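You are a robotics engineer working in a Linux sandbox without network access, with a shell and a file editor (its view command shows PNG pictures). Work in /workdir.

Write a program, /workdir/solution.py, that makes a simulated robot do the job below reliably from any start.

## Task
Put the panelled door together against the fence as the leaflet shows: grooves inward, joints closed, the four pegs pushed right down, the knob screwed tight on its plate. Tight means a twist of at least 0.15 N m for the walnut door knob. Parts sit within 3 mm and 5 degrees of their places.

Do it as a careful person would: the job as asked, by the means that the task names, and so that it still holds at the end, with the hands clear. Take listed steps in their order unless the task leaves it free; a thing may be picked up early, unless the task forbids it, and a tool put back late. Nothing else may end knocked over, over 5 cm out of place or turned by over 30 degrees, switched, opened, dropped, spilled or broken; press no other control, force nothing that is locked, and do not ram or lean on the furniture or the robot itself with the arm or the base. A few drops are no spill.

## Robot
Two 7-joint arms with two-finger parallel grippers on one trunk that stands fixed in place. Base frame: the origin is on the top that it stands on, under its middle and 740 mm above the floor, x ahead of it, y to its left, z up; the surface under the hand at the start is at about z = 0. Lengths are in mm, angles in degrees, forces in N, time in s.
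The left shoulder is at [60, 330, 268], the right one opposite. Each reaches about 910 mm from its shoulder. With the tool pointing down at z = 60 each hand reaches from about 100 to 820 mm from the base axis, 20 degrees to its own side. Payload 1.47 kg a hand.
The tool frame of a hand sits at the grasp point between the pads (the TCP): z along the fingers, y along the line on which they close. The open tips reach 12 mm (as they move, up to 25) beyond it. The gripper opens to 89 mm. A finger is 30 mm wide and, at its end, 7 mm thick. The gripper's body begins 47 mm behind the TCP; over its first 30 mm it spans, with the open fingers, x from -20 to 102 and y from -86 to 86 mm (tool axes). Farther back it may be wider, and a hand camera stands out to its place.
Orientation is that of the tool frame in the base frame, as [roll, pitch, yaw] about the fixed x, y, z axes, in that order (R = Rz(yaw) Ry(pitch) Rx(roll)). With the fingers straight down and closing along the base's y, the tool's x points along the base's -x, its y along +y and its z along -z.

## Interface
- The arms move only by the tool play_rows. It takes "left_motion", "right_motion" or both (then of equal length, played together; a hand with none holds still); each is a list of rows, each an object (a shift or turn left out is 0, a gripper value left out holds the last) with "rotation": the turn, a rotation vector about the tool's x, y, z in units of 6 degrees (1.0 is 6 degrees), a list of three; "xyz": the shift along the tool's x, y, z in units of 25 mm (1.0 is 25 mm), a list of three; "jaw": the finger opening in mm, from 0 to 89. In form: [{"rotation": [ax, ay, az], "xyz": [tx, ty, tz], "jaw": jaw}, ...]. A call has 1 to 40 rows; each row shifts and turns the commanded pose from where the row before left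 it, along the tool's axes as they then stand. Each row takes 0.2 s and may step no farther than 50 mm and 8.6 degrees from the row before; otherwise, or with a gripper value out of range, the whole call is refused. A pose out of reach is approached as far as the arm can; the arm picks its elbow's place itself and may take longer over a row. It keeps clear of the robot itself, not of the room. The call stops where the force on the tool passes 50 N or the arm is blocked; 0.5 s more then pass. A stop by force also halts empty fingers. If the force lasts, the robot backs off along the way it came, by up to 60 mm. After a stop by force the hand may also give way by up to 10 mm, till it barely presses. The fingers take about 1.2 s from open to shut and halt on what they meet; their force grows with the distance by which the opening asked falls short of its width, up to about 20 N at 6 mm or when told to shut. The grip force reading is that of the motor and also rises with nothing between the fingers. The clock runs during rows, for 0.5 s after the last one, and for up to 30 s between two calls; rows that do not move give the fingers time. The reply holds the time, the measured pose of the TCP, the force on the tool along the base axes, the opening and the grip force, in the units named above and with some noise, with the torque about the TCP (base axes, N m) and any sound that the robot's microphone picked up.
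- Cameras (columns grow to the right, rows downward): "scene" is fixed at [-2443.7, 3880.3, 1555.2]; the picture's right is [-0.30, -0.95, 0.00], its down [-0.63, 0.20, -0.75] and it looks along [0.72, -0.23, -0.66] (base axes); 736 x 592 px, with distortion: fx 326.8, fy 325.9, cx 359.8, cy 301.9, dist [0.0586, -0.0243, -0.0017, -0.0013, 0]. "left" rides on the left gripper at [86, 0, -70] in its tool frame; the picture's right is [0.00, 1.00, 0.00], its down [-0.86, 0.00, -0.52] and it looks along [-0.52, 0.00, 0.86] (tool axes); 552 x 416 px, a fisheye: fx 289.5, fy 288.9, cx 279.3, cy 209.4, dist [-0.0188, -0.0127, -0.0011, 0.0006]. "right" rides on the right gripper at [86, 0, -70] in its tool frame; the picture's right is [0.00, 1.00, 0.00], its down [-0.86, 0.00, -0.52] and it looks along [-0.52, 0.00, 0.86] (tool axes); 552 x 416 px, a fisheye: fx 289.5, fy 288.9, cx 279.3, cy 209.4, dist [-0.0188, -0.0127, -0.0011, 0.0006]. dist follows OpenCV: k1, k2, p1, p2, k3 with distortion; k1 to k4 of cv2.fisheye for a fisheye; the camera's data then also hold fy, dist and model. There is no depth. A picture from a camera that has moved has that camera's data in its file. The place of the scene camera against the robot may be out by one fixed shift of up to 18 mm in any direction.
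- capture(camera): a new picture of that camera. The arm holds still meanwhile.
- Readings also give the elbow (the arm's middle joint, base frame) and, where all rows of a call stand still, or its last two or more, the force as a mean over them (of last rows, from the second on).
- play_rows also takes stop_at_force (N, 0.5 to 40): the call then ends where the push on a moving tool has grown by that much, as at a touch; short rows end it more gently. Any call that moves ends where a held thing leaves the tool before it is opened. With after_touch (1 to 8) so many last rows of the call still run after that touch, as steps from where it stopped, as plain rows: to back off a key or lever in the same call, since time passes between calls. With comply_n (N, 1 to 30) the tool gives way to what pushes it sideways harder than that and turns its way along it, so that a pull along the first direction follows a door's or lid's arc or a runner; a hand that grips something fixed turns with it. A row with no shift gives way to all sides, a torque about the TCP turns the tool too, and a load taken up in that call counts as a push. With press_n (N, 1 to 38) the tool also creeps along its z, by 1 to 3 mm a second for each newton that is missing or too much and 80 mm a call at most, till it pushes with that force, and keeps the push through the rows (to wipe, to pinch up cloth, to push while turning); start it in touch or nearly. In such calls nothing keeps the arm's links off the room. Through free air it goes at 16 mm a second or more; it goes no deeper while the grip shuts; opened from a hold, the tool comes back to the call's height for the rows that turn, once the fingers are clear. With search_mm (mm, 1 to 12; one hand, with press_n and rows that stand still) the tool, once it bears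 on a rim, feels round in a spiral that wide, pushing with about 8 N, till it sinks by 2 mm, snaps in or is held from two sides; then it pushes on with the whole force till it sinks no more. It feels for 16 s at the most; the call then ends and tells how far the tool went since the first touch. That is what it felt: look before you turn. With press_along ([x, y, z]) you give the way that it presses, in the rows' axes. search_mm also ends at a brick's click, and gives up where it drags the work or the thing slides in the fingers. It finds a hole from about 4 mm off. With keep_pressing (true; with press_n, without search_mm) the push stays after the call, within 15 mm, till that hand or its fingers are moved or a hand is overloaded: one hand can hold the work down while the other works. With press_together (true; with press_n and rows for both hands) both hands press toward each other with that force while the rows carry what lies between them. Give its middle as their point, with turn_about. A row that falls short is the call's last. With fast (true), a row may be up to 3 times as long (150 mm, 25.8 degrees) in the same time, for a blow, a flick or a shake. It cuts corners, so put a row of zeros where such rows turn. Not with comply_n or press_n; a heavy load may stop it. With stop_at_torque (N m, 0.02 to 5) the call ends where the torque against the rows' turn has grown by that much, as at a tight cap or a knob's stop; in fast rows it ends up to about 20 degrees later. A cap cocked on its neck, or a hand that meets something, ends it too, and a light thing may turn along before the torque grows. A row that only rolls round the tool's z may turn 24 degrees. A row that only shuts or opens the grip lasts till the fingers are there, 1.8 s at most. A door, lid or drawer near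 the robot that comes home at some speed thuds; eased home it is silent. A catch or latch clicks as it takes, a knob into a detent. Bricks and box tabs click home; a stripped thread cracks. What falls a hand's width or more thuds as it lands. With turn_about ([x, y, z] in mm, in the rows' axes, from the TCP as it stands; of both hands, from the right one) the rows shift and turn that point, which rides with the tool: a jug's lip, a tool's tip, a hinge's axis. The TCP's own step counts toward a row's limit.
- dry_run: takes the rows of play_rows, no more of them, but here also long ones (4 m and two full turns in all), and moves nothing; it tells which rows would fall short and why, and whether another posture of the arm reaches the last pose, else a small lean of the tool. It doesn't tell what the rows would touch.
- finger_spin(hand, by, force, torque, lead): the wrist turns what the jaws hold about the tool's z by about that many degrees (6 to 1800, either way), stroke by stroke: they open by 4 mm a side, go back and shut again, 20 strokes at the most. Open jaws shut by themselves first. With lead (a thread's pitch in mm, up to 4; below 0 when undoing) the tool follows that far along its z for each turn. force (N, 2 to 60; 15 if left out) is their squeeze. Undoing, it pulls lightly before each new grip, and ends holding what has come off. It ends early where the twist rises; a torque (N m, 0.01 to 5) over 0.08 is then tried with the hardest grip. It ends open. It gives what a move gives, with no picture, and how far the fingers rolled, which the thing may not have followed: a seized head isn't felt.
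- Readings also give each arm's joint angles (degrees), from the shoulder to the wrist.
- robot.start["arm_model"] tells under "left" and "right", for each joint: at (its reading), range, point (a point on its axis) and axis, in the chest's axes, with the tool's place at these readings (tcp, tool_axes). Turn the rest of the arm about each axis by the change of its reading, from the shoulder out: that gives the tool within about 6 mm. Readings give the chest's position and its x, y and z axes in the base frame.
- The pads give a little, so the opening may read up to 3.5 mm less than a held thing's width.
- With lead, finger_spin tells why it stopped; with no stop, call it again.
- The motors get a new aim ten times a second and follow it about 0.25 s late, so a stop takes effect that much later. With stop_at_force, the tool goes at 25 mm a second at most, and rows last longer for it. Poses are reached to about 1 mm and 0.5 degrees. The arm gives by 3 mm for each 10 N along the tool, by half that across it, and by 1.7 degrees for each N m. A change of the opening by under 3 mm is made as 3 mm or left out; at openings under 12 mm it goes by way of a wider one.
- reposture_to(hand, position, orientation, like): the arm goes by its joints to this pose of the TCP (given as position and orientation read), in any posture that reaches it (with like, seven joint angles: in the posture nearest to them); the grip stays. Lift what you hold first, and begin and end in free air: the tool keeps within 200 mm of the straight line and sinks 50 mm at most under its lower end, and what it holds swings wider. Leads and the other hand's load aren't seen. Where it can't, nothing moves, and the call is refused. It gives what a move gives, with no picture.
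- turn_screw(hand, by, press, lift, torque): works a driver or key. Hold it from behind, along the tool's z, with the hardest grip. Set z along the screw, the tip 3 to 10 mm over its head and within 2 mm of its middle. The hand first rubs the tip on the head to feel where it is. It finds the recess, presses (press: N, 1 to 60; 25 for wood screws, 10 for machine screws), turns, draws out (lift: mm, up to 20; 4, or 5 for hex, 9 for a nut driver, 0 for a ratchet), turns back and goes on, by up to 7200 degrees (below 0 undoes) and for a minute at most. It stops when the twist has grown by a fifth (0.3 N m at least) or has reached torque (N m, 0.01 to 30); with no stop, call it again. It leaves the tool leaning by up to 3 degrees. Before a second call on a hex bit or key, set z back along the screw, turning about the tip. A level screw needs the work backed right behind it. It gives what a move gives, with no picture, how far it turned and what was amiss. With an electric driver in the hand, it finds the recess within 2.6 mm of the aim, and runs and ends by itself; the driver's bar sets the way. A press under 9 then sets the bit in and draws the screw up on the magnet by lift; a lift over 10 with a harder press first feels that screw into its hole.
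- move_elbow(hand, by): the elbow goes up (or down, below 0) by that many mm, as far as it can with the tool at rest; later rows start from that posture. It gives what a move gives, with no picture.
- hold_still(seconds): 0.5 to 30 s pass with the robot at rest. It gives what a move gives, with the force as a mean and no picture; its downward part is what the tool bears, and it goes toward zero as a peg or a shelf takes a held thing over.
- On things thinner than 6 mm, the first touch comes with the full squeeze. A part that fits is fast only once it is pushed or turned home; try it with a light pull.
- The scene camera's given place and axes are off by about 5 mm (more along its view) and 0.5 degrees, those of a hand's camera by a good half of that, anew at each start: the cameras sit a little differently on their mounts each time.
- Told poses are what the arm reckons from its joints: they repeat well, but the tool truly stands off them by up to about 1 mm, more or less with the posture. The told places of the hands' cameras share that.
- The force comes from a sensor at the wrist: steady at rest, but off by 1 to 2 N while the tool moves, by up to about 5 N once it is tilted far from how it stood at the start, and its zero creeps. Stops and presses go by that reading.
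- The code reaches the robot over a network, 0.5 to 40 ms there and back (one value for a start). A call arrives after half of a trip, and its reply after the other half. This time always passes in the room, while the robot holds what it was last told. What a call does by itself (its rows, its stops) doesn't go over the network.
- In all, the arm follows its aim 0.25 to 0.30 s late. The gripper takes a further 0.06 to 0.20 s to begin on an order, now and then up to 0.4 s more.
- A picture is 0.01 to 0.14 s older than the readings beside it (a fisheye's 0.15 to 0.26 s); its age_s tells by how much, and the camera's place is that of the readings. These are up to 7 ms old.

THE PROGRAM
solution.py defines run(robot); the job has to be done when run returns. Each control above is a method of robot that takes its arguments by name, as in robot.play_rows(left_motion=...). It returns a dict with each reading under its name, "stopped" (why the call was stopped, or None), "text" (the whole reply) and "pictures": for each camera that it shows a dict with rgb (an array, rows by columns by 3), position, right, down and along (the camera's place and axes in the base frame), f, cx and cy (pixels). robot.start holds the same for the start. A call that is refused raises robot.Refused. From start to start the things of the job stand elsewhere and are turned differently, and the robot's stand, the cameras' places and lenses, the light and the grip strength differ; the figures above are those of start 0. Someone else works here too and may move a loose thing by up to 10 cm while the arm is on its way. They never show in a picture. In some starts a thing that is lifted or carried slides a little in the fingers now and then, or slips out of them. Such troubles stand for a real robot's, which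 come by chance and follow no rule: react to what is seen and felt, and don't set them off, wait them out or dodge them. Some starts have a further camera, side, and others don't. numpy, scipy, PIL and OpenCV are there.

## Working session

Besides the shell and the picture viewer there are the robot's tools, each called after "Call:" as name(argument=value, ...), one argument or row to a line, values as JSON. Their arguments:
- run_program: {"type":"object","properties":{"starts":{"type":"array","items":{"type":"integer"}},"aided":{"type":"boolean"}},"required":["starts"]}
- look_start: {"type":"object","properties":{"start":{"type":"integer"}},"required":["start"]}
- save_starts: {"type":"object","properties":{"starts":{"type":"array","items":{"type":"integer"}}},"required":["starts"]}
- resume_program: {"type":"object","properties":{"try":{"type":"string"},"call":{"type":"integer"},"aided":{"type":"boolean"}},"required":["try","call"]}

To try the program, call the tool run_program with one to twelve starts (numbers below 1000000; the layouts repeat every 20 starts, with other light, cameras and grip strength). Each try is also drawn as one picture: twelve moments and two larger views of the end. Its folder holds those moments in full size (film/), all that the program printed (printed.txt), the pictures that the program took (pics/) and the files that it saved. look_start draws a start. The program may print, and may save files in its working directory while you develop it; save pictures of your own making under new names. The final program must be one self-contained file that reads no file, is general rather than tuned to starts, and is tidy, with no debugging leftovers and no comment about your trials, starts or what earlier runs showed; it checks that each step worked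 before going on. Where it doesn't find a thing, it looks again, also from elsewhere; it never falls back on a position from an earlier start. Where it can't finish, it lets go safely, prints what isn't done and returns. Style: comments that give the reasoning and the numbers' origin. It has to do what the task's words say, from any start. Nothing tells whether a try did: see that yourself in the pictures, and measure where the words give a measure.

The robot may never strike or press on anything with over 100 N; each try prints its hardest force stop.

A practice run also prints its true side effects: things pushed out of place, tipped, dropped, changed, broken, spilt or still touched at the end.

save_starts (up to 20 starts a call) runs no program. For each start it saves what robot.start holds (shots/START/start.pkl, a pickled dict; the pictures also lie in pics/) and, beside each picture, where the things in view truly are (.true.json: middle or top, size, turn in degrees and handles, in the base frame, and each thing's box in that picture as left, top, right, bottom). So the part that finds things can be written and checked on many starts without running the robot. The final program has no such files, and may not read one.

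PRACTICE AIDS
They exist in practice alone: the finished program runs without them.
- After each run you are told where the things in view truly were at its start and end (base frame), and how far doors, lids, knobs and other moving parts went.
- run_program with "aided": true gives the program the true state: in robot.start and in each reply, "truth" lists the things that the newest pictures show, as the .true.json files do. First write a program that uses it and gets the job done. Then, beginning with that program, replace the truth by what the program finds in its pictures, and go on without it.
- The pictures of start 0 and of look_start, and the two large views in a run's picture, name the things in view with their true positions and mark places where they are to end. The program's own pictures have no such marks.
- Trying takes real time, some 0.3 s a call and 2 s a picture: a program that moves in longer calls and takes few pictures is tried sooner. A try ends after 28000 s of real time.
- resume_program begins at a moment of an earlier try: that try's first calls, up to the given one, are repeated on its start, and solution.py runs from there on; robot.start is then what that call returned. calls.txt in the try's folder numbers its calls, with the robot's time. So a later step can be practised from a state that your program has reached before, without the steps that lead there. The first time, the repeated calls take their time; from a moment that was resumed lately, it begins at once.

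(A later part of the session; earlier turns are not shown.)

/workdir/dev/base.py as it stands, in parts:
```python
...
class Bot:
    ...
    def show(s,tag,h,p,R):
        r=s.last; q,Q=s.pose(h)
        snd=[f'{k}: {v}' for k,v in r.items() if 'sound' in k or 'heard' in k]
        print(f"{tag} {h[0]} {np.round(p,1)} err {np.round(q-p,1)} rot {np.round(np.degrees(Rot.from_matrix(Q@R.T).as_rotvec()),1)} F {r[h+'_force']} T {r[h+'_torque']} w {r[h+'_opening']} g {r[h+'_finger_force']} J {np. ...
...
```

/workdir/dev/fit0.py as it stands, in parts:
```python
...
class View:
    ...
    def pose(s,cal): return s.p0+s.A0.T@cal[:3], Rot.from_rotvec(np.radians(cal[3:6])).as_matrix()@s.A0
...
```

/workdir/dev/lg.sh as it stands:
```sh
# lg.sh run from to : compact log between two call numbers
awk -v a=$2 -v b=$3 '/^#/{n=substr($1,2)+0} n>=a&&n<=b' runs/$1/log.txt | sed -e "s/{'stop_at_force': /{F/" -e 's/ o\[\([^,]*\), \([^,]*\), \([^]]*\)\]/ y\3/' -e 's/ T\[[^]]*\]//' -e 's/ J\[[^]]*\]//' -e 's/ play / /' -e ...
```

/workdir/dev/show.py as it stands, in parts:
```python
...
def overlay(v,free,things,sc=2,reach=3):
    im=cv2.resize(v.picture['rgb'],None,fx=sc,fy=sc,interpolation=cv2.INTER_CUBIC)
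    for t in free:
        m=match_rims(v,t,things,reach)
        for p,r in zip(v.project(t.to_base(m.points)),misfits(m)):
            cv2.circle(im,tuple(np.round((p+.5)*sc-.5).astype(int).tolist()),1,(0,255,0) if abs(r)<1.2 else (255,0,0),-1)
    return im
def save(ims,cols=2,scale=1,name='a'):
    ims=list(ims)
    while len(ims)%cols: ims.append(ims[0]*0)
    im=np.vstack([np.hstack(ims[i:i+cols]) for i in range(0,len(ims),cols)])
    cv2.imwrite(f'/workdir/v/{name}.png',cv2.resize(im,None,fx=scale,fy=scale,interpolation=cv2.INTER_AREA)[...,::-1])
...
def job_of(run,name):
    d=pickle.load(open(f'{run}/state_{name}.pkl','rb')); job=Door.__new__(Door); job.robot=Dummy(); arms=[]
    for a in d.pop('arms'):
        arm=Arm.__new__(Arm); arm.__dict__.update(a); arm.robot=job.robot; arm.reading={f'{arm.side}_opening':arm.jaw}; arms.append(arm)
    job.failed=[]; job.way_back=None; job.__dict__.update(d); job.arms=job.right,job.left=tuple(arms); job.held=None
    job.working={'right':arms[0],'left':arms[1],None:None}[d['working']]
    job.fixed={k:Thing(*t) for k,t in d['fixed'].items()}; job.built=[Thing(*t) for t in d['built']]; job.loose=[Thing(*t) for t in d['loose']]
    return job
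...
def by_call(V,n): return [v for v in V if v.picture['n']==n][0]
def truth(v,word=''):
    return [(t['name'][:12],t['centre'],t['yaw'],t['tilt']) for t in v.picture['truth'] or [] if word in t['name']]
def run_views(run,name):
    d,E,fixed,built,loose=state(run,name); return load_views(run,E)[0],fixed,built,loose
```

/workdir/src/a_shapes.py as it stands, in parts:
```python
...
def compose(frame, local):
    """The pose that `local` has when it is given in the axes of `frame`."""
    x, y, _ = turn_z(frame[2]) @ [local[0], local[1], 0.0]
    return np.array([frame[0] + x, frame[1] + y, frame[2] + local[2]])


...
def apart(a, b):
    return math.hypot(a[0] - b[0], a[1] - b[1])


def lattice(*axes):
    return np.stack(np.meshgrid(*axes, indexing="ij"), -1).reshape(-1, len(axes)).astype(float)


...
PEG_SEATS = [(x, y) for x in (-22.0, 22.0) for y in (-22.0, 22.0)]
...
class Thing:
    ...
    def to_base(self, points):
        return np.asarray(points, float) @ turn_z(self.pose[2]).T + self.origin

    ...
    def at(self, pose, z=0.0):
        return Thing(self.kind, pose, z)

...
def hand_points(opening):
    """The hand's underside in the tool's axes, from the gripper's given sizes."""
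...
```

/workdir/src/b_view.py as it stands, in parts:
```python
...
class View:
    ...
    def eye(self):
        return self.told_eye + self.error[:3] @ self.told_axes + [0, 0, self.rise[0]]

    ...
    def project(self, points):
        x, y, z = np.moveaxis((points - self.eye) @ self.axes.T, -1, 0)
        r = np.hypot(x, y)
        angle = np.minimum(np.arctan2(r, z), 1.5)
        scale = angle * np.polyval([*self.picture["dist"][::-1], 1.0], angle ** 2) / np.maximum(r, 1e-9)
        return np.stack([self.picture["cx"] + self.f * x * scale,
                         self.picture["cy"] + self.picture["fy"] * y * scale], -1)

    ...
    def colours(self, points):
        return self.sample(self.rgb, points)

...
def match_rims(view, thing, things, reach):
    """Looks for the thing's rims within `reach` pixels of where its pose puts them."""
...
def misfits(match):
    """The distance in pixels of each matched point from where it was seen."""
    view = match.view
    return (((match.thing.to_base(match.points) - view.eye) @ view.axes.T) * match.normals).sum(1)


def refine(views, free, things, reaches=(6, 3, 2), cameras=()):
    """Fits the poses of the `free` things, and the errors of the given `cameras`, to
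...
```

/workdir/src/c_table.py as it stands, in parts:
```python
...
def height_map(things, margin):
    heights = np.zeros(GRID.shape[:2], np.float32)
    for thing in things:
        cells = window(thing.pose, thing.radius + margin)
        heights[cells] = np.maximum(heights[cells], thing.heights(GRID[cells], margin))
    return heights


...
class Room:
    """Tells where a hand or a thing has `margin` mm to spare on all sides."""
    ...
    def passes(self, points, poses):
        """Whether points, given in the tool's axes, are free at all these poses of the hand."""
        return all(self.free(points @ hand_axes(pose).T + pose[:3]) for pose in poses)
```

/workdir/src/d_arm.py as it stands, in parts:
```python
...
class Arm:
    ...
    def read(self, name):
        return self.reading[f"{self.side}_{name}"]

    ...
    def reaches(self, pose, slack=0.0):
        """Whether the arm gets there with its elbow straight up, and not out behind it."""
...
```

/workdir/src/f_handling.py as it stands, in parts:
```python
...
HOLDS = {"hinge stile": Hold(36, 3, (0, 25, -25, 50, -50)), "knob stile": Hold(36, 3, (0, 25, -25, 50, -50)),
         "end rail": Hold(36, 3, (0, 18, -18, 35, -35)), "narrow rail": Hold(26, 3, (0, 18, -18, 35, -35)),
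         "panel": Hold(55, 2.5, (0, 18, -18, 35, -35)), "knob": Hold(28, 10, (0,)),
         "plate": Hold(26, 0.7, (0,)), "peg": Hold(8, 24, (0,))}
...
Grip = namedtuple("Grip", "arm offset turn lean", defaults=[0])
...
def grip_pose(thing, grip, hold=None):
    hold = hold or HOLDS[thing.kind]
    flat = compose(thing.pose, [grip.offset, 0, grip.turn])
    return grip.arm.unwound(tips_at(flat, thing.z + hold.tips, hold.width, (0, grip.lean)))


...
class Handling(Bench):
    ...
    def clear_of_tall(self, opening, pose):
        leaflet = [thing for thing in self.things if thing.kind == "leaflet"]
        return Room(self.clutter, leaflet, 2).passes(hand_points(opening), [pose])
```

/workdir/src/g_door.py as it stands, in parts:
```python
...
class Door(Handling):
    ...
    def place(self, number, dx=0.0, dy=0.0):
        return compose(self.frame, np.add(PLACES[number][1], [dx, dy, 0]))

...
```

```bash
cd /workdir; cat > /tmp/a.py <<'E'
exec(open('/workdir/dev/show.py').read())
import os
ims=[]
for s,st in ((21,'r60'),(26,'r60'),(23,'r80'),(33,'r91'),(35,'9'),(37,'8')):
    run=f'runs/015_start{s}'
    V,fixed,built,loose=run_views(run,st)
    b=fixed['peg block']
    pegs=[Thing("peg", compose(b.pose, [*seat, 0]), 4.0) for seat in PEG_SEATS]
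    vs=[v for v in V if v.hand=='left' and apart(v.eye,b.pose)<200]
    far=[v for v in vs if v.eye[2]>300][:1]; near=[v for v in vs if v.eye[2]<300]
    for v in far+(near[-1:] or far):
        c=v.project(b.to_base([0,0,25])); r=int(55*v.f/np.linalg.norm(v.eye-b.origin))+8
        im=cv2.getRectSubPix(np.nan_to_num(v.rgb).clip(0,255).astype(np.uint8),(2*r,2*r),tuple(map(float,c)))
        ims.append(cv2.resize(im,(240,240),interpolation=cv2.INTER_CUBIC))
        print(s,v.picture['n'],v.eye.round(),[np.nanmean(v.colours(p.to_base(lattice([0],[0],[34,36,38]))),0).round().tolist() for p in pegs],v.colours(b.to_base([[10,0,16.]])).round())
save(ims,4)
E
python3 /tmp/a.py 2>&1 | grep -v Warn
```

```text
21 18 [525. 175. 391.] [[78.0, 60.0, 47.0], [67.0, 52.0, 39.0], [75.0, 56.0, 41.0], [63.0, 47.0, 37.0]] [[150. 119.  78.]]
21 18 [525. 175. 391.] [[78.0, 60.0, 47.0], [67.0, 52.0, 39.0], [75.0, 56.0, 41.0], [63.0, 47.0, 37.0]] [[150. 119.  78.]]
26 21 [528. 134. 386.] [[64.0, 47.0, 35.0], [62.0, 48.0, 33.0], [73.0, 55.0, 40.0], [72.0, 55.0, 40.0]] [[139. 114.  76.]]
26 21 [528. 134. 386.] [[64.0, 47.0, 35.0], [62.0, 48.0, 33.0], [73.0, 55.0, 40.0], [72.0, 55.0, 40.0]] [[139. 114.  76.]]
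23 19 [527.  81. 387.] [[66.0, 48.0, 35.0], [67.0, 50.0, 35.0], [63.0, 46.0, 31.0], [65.0, 48.0, 34.0]] [[144. 114.  75.]]
23 47 [385. 106. 196.] [[74.0, 54.0, 41.0], [68.0, 49.0, 35.0], [68.0, 48.0, 35.0], [58.0, 40.0, 29.0]] [[153. 120.  75.]]
33 20 [521. 176. 390.] [[72.0, 58.0, 46.0], [65.0, 49.0, 37.0], [71.0, 55.0, 43.0], [62.0, 47.0, 35.0]] [[141. 116.  76.]]
33 48 [399. 192. 201.] [[75.0, 57.0, 44.0], [60.0, 43.0, 32.0], [65.0, 47.0, 35.0], [50.0, 36.0, 26.0]] [[141. 114.  73.]]
35 18 [474. 231. 389.] [[65.0, 51.0, 41.0], [63.0, 48.0, 38.0], [65.0, 51.0, 40.0], [69.0, 55.0, 44.0]] [[143. 115.  76.]]
35 843 [480. 252. 148.] [[33.0, 26.0, 21.0], [48.0, 38.0, 32.0], [61.0, 48.0, 39.0], [62.0, 49.0, 40.0]] [[132. 106.  73.]]
37 22 [432.  78. 394.] [[77.0, 61.0, 48.0], [70.0, 54.0, 40.0], [65.0, 51.0, 39.0], [75.0, 59.0, 46.0]] [[148. 121.  82.]]
37 384 [470.  75. 149.] [[57.0, 44.0, 36.0], [56.0, 43.0, 35.0], [60.0, 47.0, 39.0], [56.0, 43.0, 35.0]] [[162. 134.  93.]]
```

View /workdir/v/a.png

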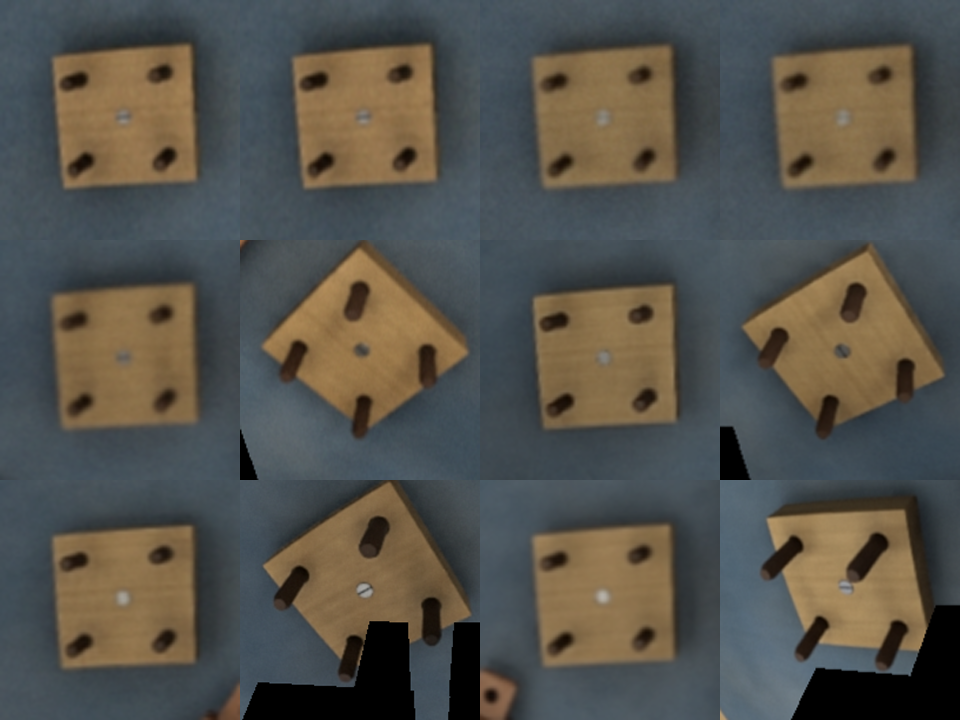

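```bash
cd /workdir; cat > /tmp/a.py <<'E'
exec(open('/workdir/dev/show.py').read())
job=job_of('runs/015_start23','r80')
print({k:t.pose for k,t in job.fixed.items()})
V,fixed,built,loose=run_views('runs/015_start23','r80')
print([truth(v,'leaf') for v in V[:5]])
part=[t for t in job.loose if t.kind=='hinge stile'][0]; print(part.pose)
hold=HOLDS['hinge stile']
goal=part.at(job.place(0,-20,0))
for arm in job.arms:
  for turn in (0,180):
    for lean in (0,12,-12,24,-24):
        g=Grip(arm,0,turn,lean); ps=[grip_pose(e,g) for e in (part,goal)]
        print(arm.side,turn,lean,[bool(arm.reaches(p)) for p in ps],[job.clear_of_tall(46,p) for p in ps],[Room(job.clutter,[],2).passes(hand_points(46),[p]) for p in ps])
C=np.clip(job.clutter,0,200)/200*255; H=np.clip(height_map(job.things,0),0,200)/200*255
im=np.dstack([C,np.maximum(H,(H>0)*80),H*0]).astype(np.uint8)[::-1,::-1]
V2,fixed,built,loose=run_views('runs/015_start35','r284')
a=by_call(V2,284).picture['rgb']; b=by_call(V2,334).picture['rgb']
out=np.zeros((460+416,1104,3),np.uint8); out[:460,:910]=im; out[460:,:552]=a; out[460:,552:]=b
save([out],1)
for n in (284,334): print(truth(by_call(V2,n),'panel'),truth(by_call(V2,n),'narrow'))
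E
python3 /tmp/a.py 2>&1 | grep -v Warn;  W=170 bash dev/lg.sh 015_start35 268 285 x; W=170 bash dev/lg.sh 015_start35 312 335 x
```

```text
{'fence': array([ 489.64, -208.58,   -0.07]), 'leaflet': array([ 590., -334.,    0.]), 'peg block': array([479.83, 165.83,  -0.1 ]), 'plate stand': array([ 425.45, -608.6 ,   -0.16])}
[[('door leaflet', [619.0, -336.0, 133.0], -91.0, 0)], [], [], [('door leaflet', [619.0, -336.0, 133.0], -91.0, 0)], [('door leaflet', [619.0, -336.0, 133.0], -91.0, 0)]]
[ 433.14 -209.54   90.25]
right 0 0 [True, True] [True, False] [True, True]
right 0 12 [True, True] [True, False] [True, True]
right 0 -12 [True, True] [True, False] [True, True]
right 0 24 [True, True] [False, False] [True, True]
right 0 -24 [True, True] [False, False] [True, True]
right 180 0 [True, True] [True, False] [True, True]
right 180 12 [True, True] [True, False] [True, True]
right 180 -12 [True, True] [True, False] [True, True]
right 180 24 [True, True] [False, False] [True, True]
right 180 -24 [True, True] [False, False] [True, True]
left 0 0 [True, True] [True, False] [True, True]
left 0 12 [True, True] [True, False] [True, True]
left 0 -12 [True, False] [True, False] [True, True]
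left 0 24 [True, True] [False, False] [True, True]
left 0 -24 [False, False] [False, False] [True, True]
left 180 0 [False, False] [True, False] [True, True]
left 180 12 [False, False] [True, False] [True, True]
left 180 -12 [False, False] [True, False] [True, True]
left 180 24 [False, False] [False, False] [True, True]
left 180 -24 [False, False] [False, False] [True, True]
[('maple panel', [349.0, 12.0, 9.0], -180.0, 0), ('maple panel', [200.0, -312.0, 9.0], 115.0, 0), ('maple panel', [249.0, -424.0, 9.0], -3.0, 0)] [('narrow rail', [389.0, -339.0, 9.0], -89.0, 0)]
[('maple panel', [349.0, 12.0, 9.0], -180.0, 0), ('maple panel', [200.0, -312.0, 9.0], 115.0, 0), ('maple panel', [249.0, -424.0, 9.0], -3.0, 0)] [('narrow rail', [350.0, -25.0, 9.0], -180.0, 0), ('narrow rail', [389.0, -339.0, 9.0], -89.0, 0)]
#268 cap right -> pic 62
< narrow rail[337.5 -48.2 180.3]
 off 3 [-13.16 -23.47 0.18]
> slide 3 narrow rail[337.5 -48.2 180.3] ..
> seize narrow rail[337.5 -48.2 180.3] G(right,0.0,0) Hold(width=26,tips=3,offsets=(0,18,-18,35,-35))
#269 r t481.9 p[336.9,-48.5,74.9] y0.2 F[0.1,-0.4,0.1] w36.5 g0.1 
#270 r {F8.0} t484.6 p[337.6,-48.2,28.1] y0.2 F[0.2,-0.3,0.0] w36.5 g0.1 
#271 r t486.0 p[337.6,-48.2,28.0] y0.2 F[0.1,-0.1,0.0] w25.8 g21.1 
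#272 r {F10.0} t488.1 p[351.0,-48.1,27.9] y0.2 F[-2.0,0.4,3.2] w25.8 g20.5 
#273 r t489.3 p[350.9,-47.6,27.0] y0.2 F[0.2,-0.1,0.1] w33.1 g0.1 
#274 r t490.6 p[351.0,-48.2,74.8] y0.2 F[0.4,-0.3,0.0] w33.1 g0.0 
> push [350.65 -61.17 90.1 ] 23.46976524706821 10 50
#275 r t494.2 p[350.9,-80.8,72.2] y90.0 F[0.1,0.0,0.1] w50.5 g0.0 
#276 r {F8.0} t496.8 p[351.1,-80.9,25.1] y90.0 F[0.2,0.0,0.2] w50.5 g0.0 
#277 r {F10.0} t501.5 p[350.3,-52.1,24.9] y90.0 F[0.2,-0.5,0.2] w50.5 g0.0 
#278 r t503.5 p[351.4,-79.4,72.8] y90.0 F[0.2,-0.1,0.0] w50.5 g0.1 
> inspect 3 narrow rail[350.6 -24.7 180.1]
#279 r t507.1 p[370.3,-24.6,94.9] y0.3 F[0.2,-0.3,0.2] w60.4 g0.1 
#280 cap right -> pic 63
< narrow rail[350. -23.8 179.7]
 off 3 [-0.59 0.71 -0.37]
=== state 4 after call 280
> fit 4
> bring panel[ 249.6 -424. 176.7] ..
> take panel[ 249.6 -424. 176.7] G(right,-35.0,0)
#281 r t509.9 p[310.4,-305.5,72.3] y-2.1 F[0.4,-0.1,0.1] w65.4 g0.0 
#282 r t511.4 p[284.3,-426.6,72.3] y-3.0 F[0.5,-0.1,0.0] w65.4 g0.0 
#283 move r {'by': 60} t512.4 p[284.6,-426.3,72.8] y-3.1 F[0.4,-0.2,0.0] w65.4 g0.1 
#284 cap right -> pic 64
RETRY the panel is not where it was build>step>fit>bring>fetch>take>sight>measure
> let_go
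=== state r284 after call 284
> survey
#285 r t514.2 p[389.1,-241.2,72.4] y14.8 F[0.3,-0.2,0.0] w65.4 g0.0 
#312 cap right -> pic 73
#313 r t558.5 p[361.2,-439.1,320.2] y60.2 F[-0.1,0.0,0.2] w88.9 g0.0 
#314 move r {'by': 60} t559.5 p[361.2,-439.1,320.0] y60.1 F[0.4,-0.2,0.4] w88.9 g0.0 
#315 cap right -> pic 74
#316 r t561.2 p[350.4,-219.3,320.2] y9.9 F[0.3,-0.2,-0.2] w88.9 g0.1 
#317 r t563.4 p[339.5,1.1,320.7] y-39.7 F[0.0,-0.4,0.0] w88.9 g0.0 
#318 cap right -> pic 75
#319 r t565.4 p[270.5,-139.9,319.8] y-80.7 F[0.1,0.0,0.0] w88.9 g0.0 
#320 move r {'by': 60} t566.8 p[270.3,-140.1,320.0] y-80.7 F[0.4,0.0,0.0] w88.9 g0.0 
#321 cap right -> pic 76
#322 r t568.3 p[345.1,-314.1,389.2] y-39.6 F[0.4,0.2,-0.1] w88.9 g0.1 
#323 move r {'by': 60} t569.6 p[344.5,-313.9,389.0] y-39.6 F[0.2,0.1,0.0] w88.9 g0.0 
#324 r t571.1 p[389.3,-418.3,431.4] y-14.9 F[0.1,0.0,0.1] w88.9 g0.0 
#325 l t573.5 p[339.8,290.9,319.1] y-39.8 F[0.4,0.6,-0.2] w88.9 g0.0 
#326 cap left -> pic 77
#327 l t576.4 p[371.1,340.9,320.2] y-121.0 F[0.2,0.6,0.0] w88.9 g0.0 
#328 move l {'by': 60} t577.4 p[371.1,341.0,320.1] y-121.0 F[0.2,0.5,-0.1] w88.9 g0.1 
#329 cap left -> pic 78
> identify ..
 missing [] built 4 knob stile[242.1 164.8 349.5] end rail[579.8 219.2 20.7] narrow rail[ 389.6 -339. 91.1] panel[ 249.7 -423.9 176.6] panel[ 201.1 -310.9 114.9] knob[ 29
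> fit 4
> bring panel[ 249.7 -423.9 176.6] ..
> take panel[ 249.7 -423.9 176.6] G(right,-35.0,0)
#330 l t584.5 p[388.5,417.5,430.9] y14.7 F[0.5,0.3,0.1] w88.9 g0.1 
#331 r t586.5 p[389.2,-241.9,318.9] y15.0 F[0.2,-0.2,0.2] w88.9 g0.1 
#332 r t589.9 p[284.1,-426.2,72.9] y-3.2 F[-0.1,-0.1,0.1] w65.0 g0.0 
#333 move r {'by': 60} t590.8 p[284.5,-426.4,72.7] y-3.6 F[0.3,-0.2,-0.1] w65.0 g0.2 
#334 cap right -> pic 79
RETRY the panel is not where it was build>step>fit>bring>fetch>take>sight>measure
> let_go
=== state r334 after call 334
> survey
#335 r t593.3 p[388.7,-243.7,72.4] y15.0 F[0.2,-0.3,0.1] w65.0 g0.2 
```

View /workdir/v/a.png

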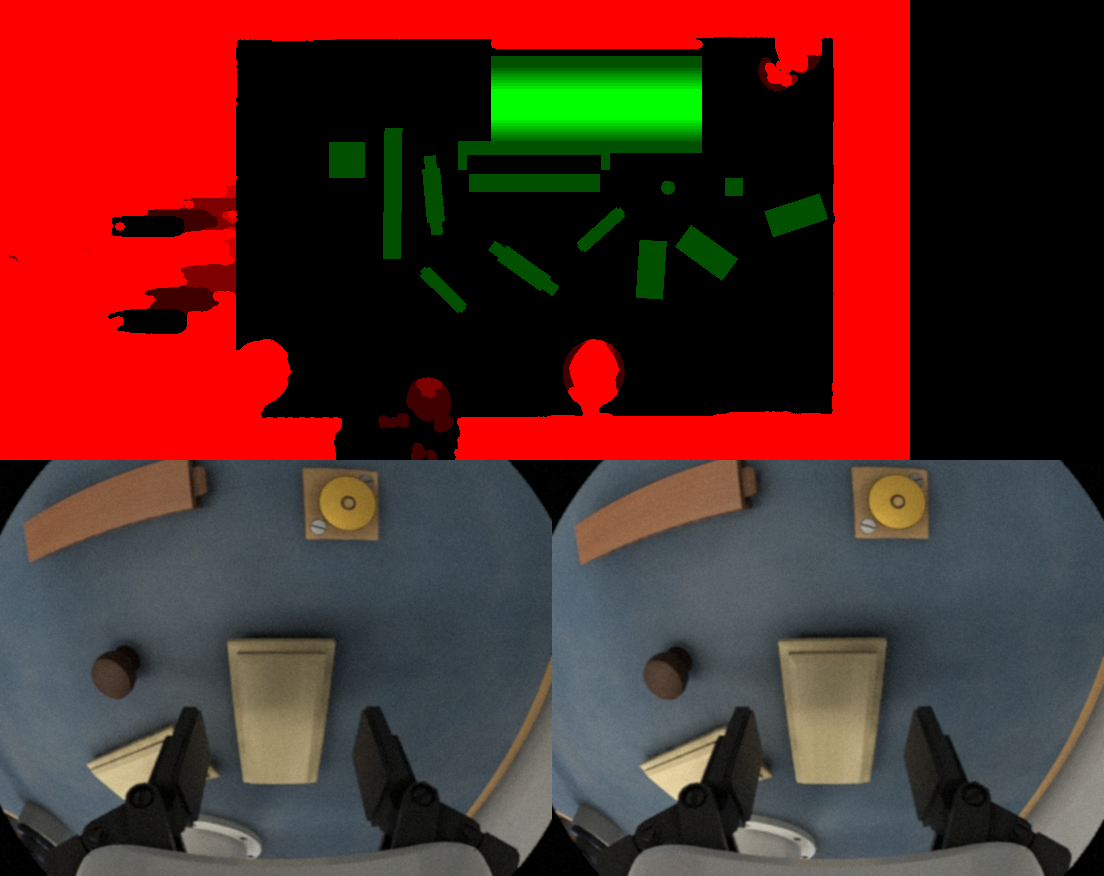

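```bash
cd /workdir; cat > /tmp/a.py <<'E'
exec(open('/workdir/dev/show.py').read())
V,fixed,built,loose=run_views('runs/015_start35','r284')
v=by_call(V,284); p=[t for t in loose if t.kind=='panel' and t.pose[1]<-400][0]
things=[*fixed.values(),*built,*loose]
print(p.pose); print(refine([v],[p],things,(7,3,2)),p.pose)
m=match_rims(v,p,things,2); print(m.sought.sum(),(~m.sought).sum(),m.endwise.sum(),(~m.endwise).sum())
for pt,r in zip(m.points[::3],misfits(m)[::3]): print(pt.round(),round(r,1),end='; ')
im=overlay(v,[p],things,4)[640:1360,800:1440]
save([im],1)
E
python3 /tmp/a.py 2>&1 | grep -v Warn
```

```text
[ 249.63 -423.98  176.66]
[np.float64(0.4583333333333333)] [ 251.31 -424.43  176.62]
48 104 24 104
[-56. -27.  12.] -0.4; [-49. -27.  12.] -0.5; [-43. -27.  12.] -0.4; [-36. -27.  12.] -0.5; [-29. -27.  12.] -0.7; [-23. -27.  12.] -0.4; [-16. -27.  12.] -0.3; [-10. -27.  12.] -0.7; [ -3. -27.  12.] -0.5; [  3. -27.  12.] -0.5; [ 10. -27.  12.] -0.5; [ 16. -27.  12.] -0.5; [ 23. -27.  12.] -0.6; [ 29. -27.  12.] -0.4; [ 36. -27.  12.] -0.4; [ 43. -27.  12.] -0.4; [ 49. -27.  12.] -0.4; [ 56. -27.  12.] -0.5; [-51.  27.  12.] 0.9; [-45.  27.  12.] 0.6; [-38.  27.  12.] 0.5; [-32.  27.  12.] 0.7; [-25.  27.  12.] 0.5; [-19.  27.  12.] 0.2; [-12.  27.  12.] 0.5; [-5. 27. 12.] 0.4; [ 1. 27. 12.] 0.6; [ 8. 27. 12.] 0.5; [14. 27. 12.] 0.7; [21. 27. 12.] 0.4; [27. 27. 12.] 0.4; [34. 27. 12.] 0.6; [40. 27. 12.] 0.2; [47. 27. 12.] 0.5; [54. 27. 12.] 0.3; [-58. -18.  12.] -0.5; [-58. -12.  12.] -0.1; [-58.  -5.  12.] -0.1; [-58.   1.  12.] 0.3; [-58.   8.  12.] 0.0; [-58.  14.  12.] 0.1; [-58.  20.  12.] 0.1; [ 58. -25.  12.] -1.7; 
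```

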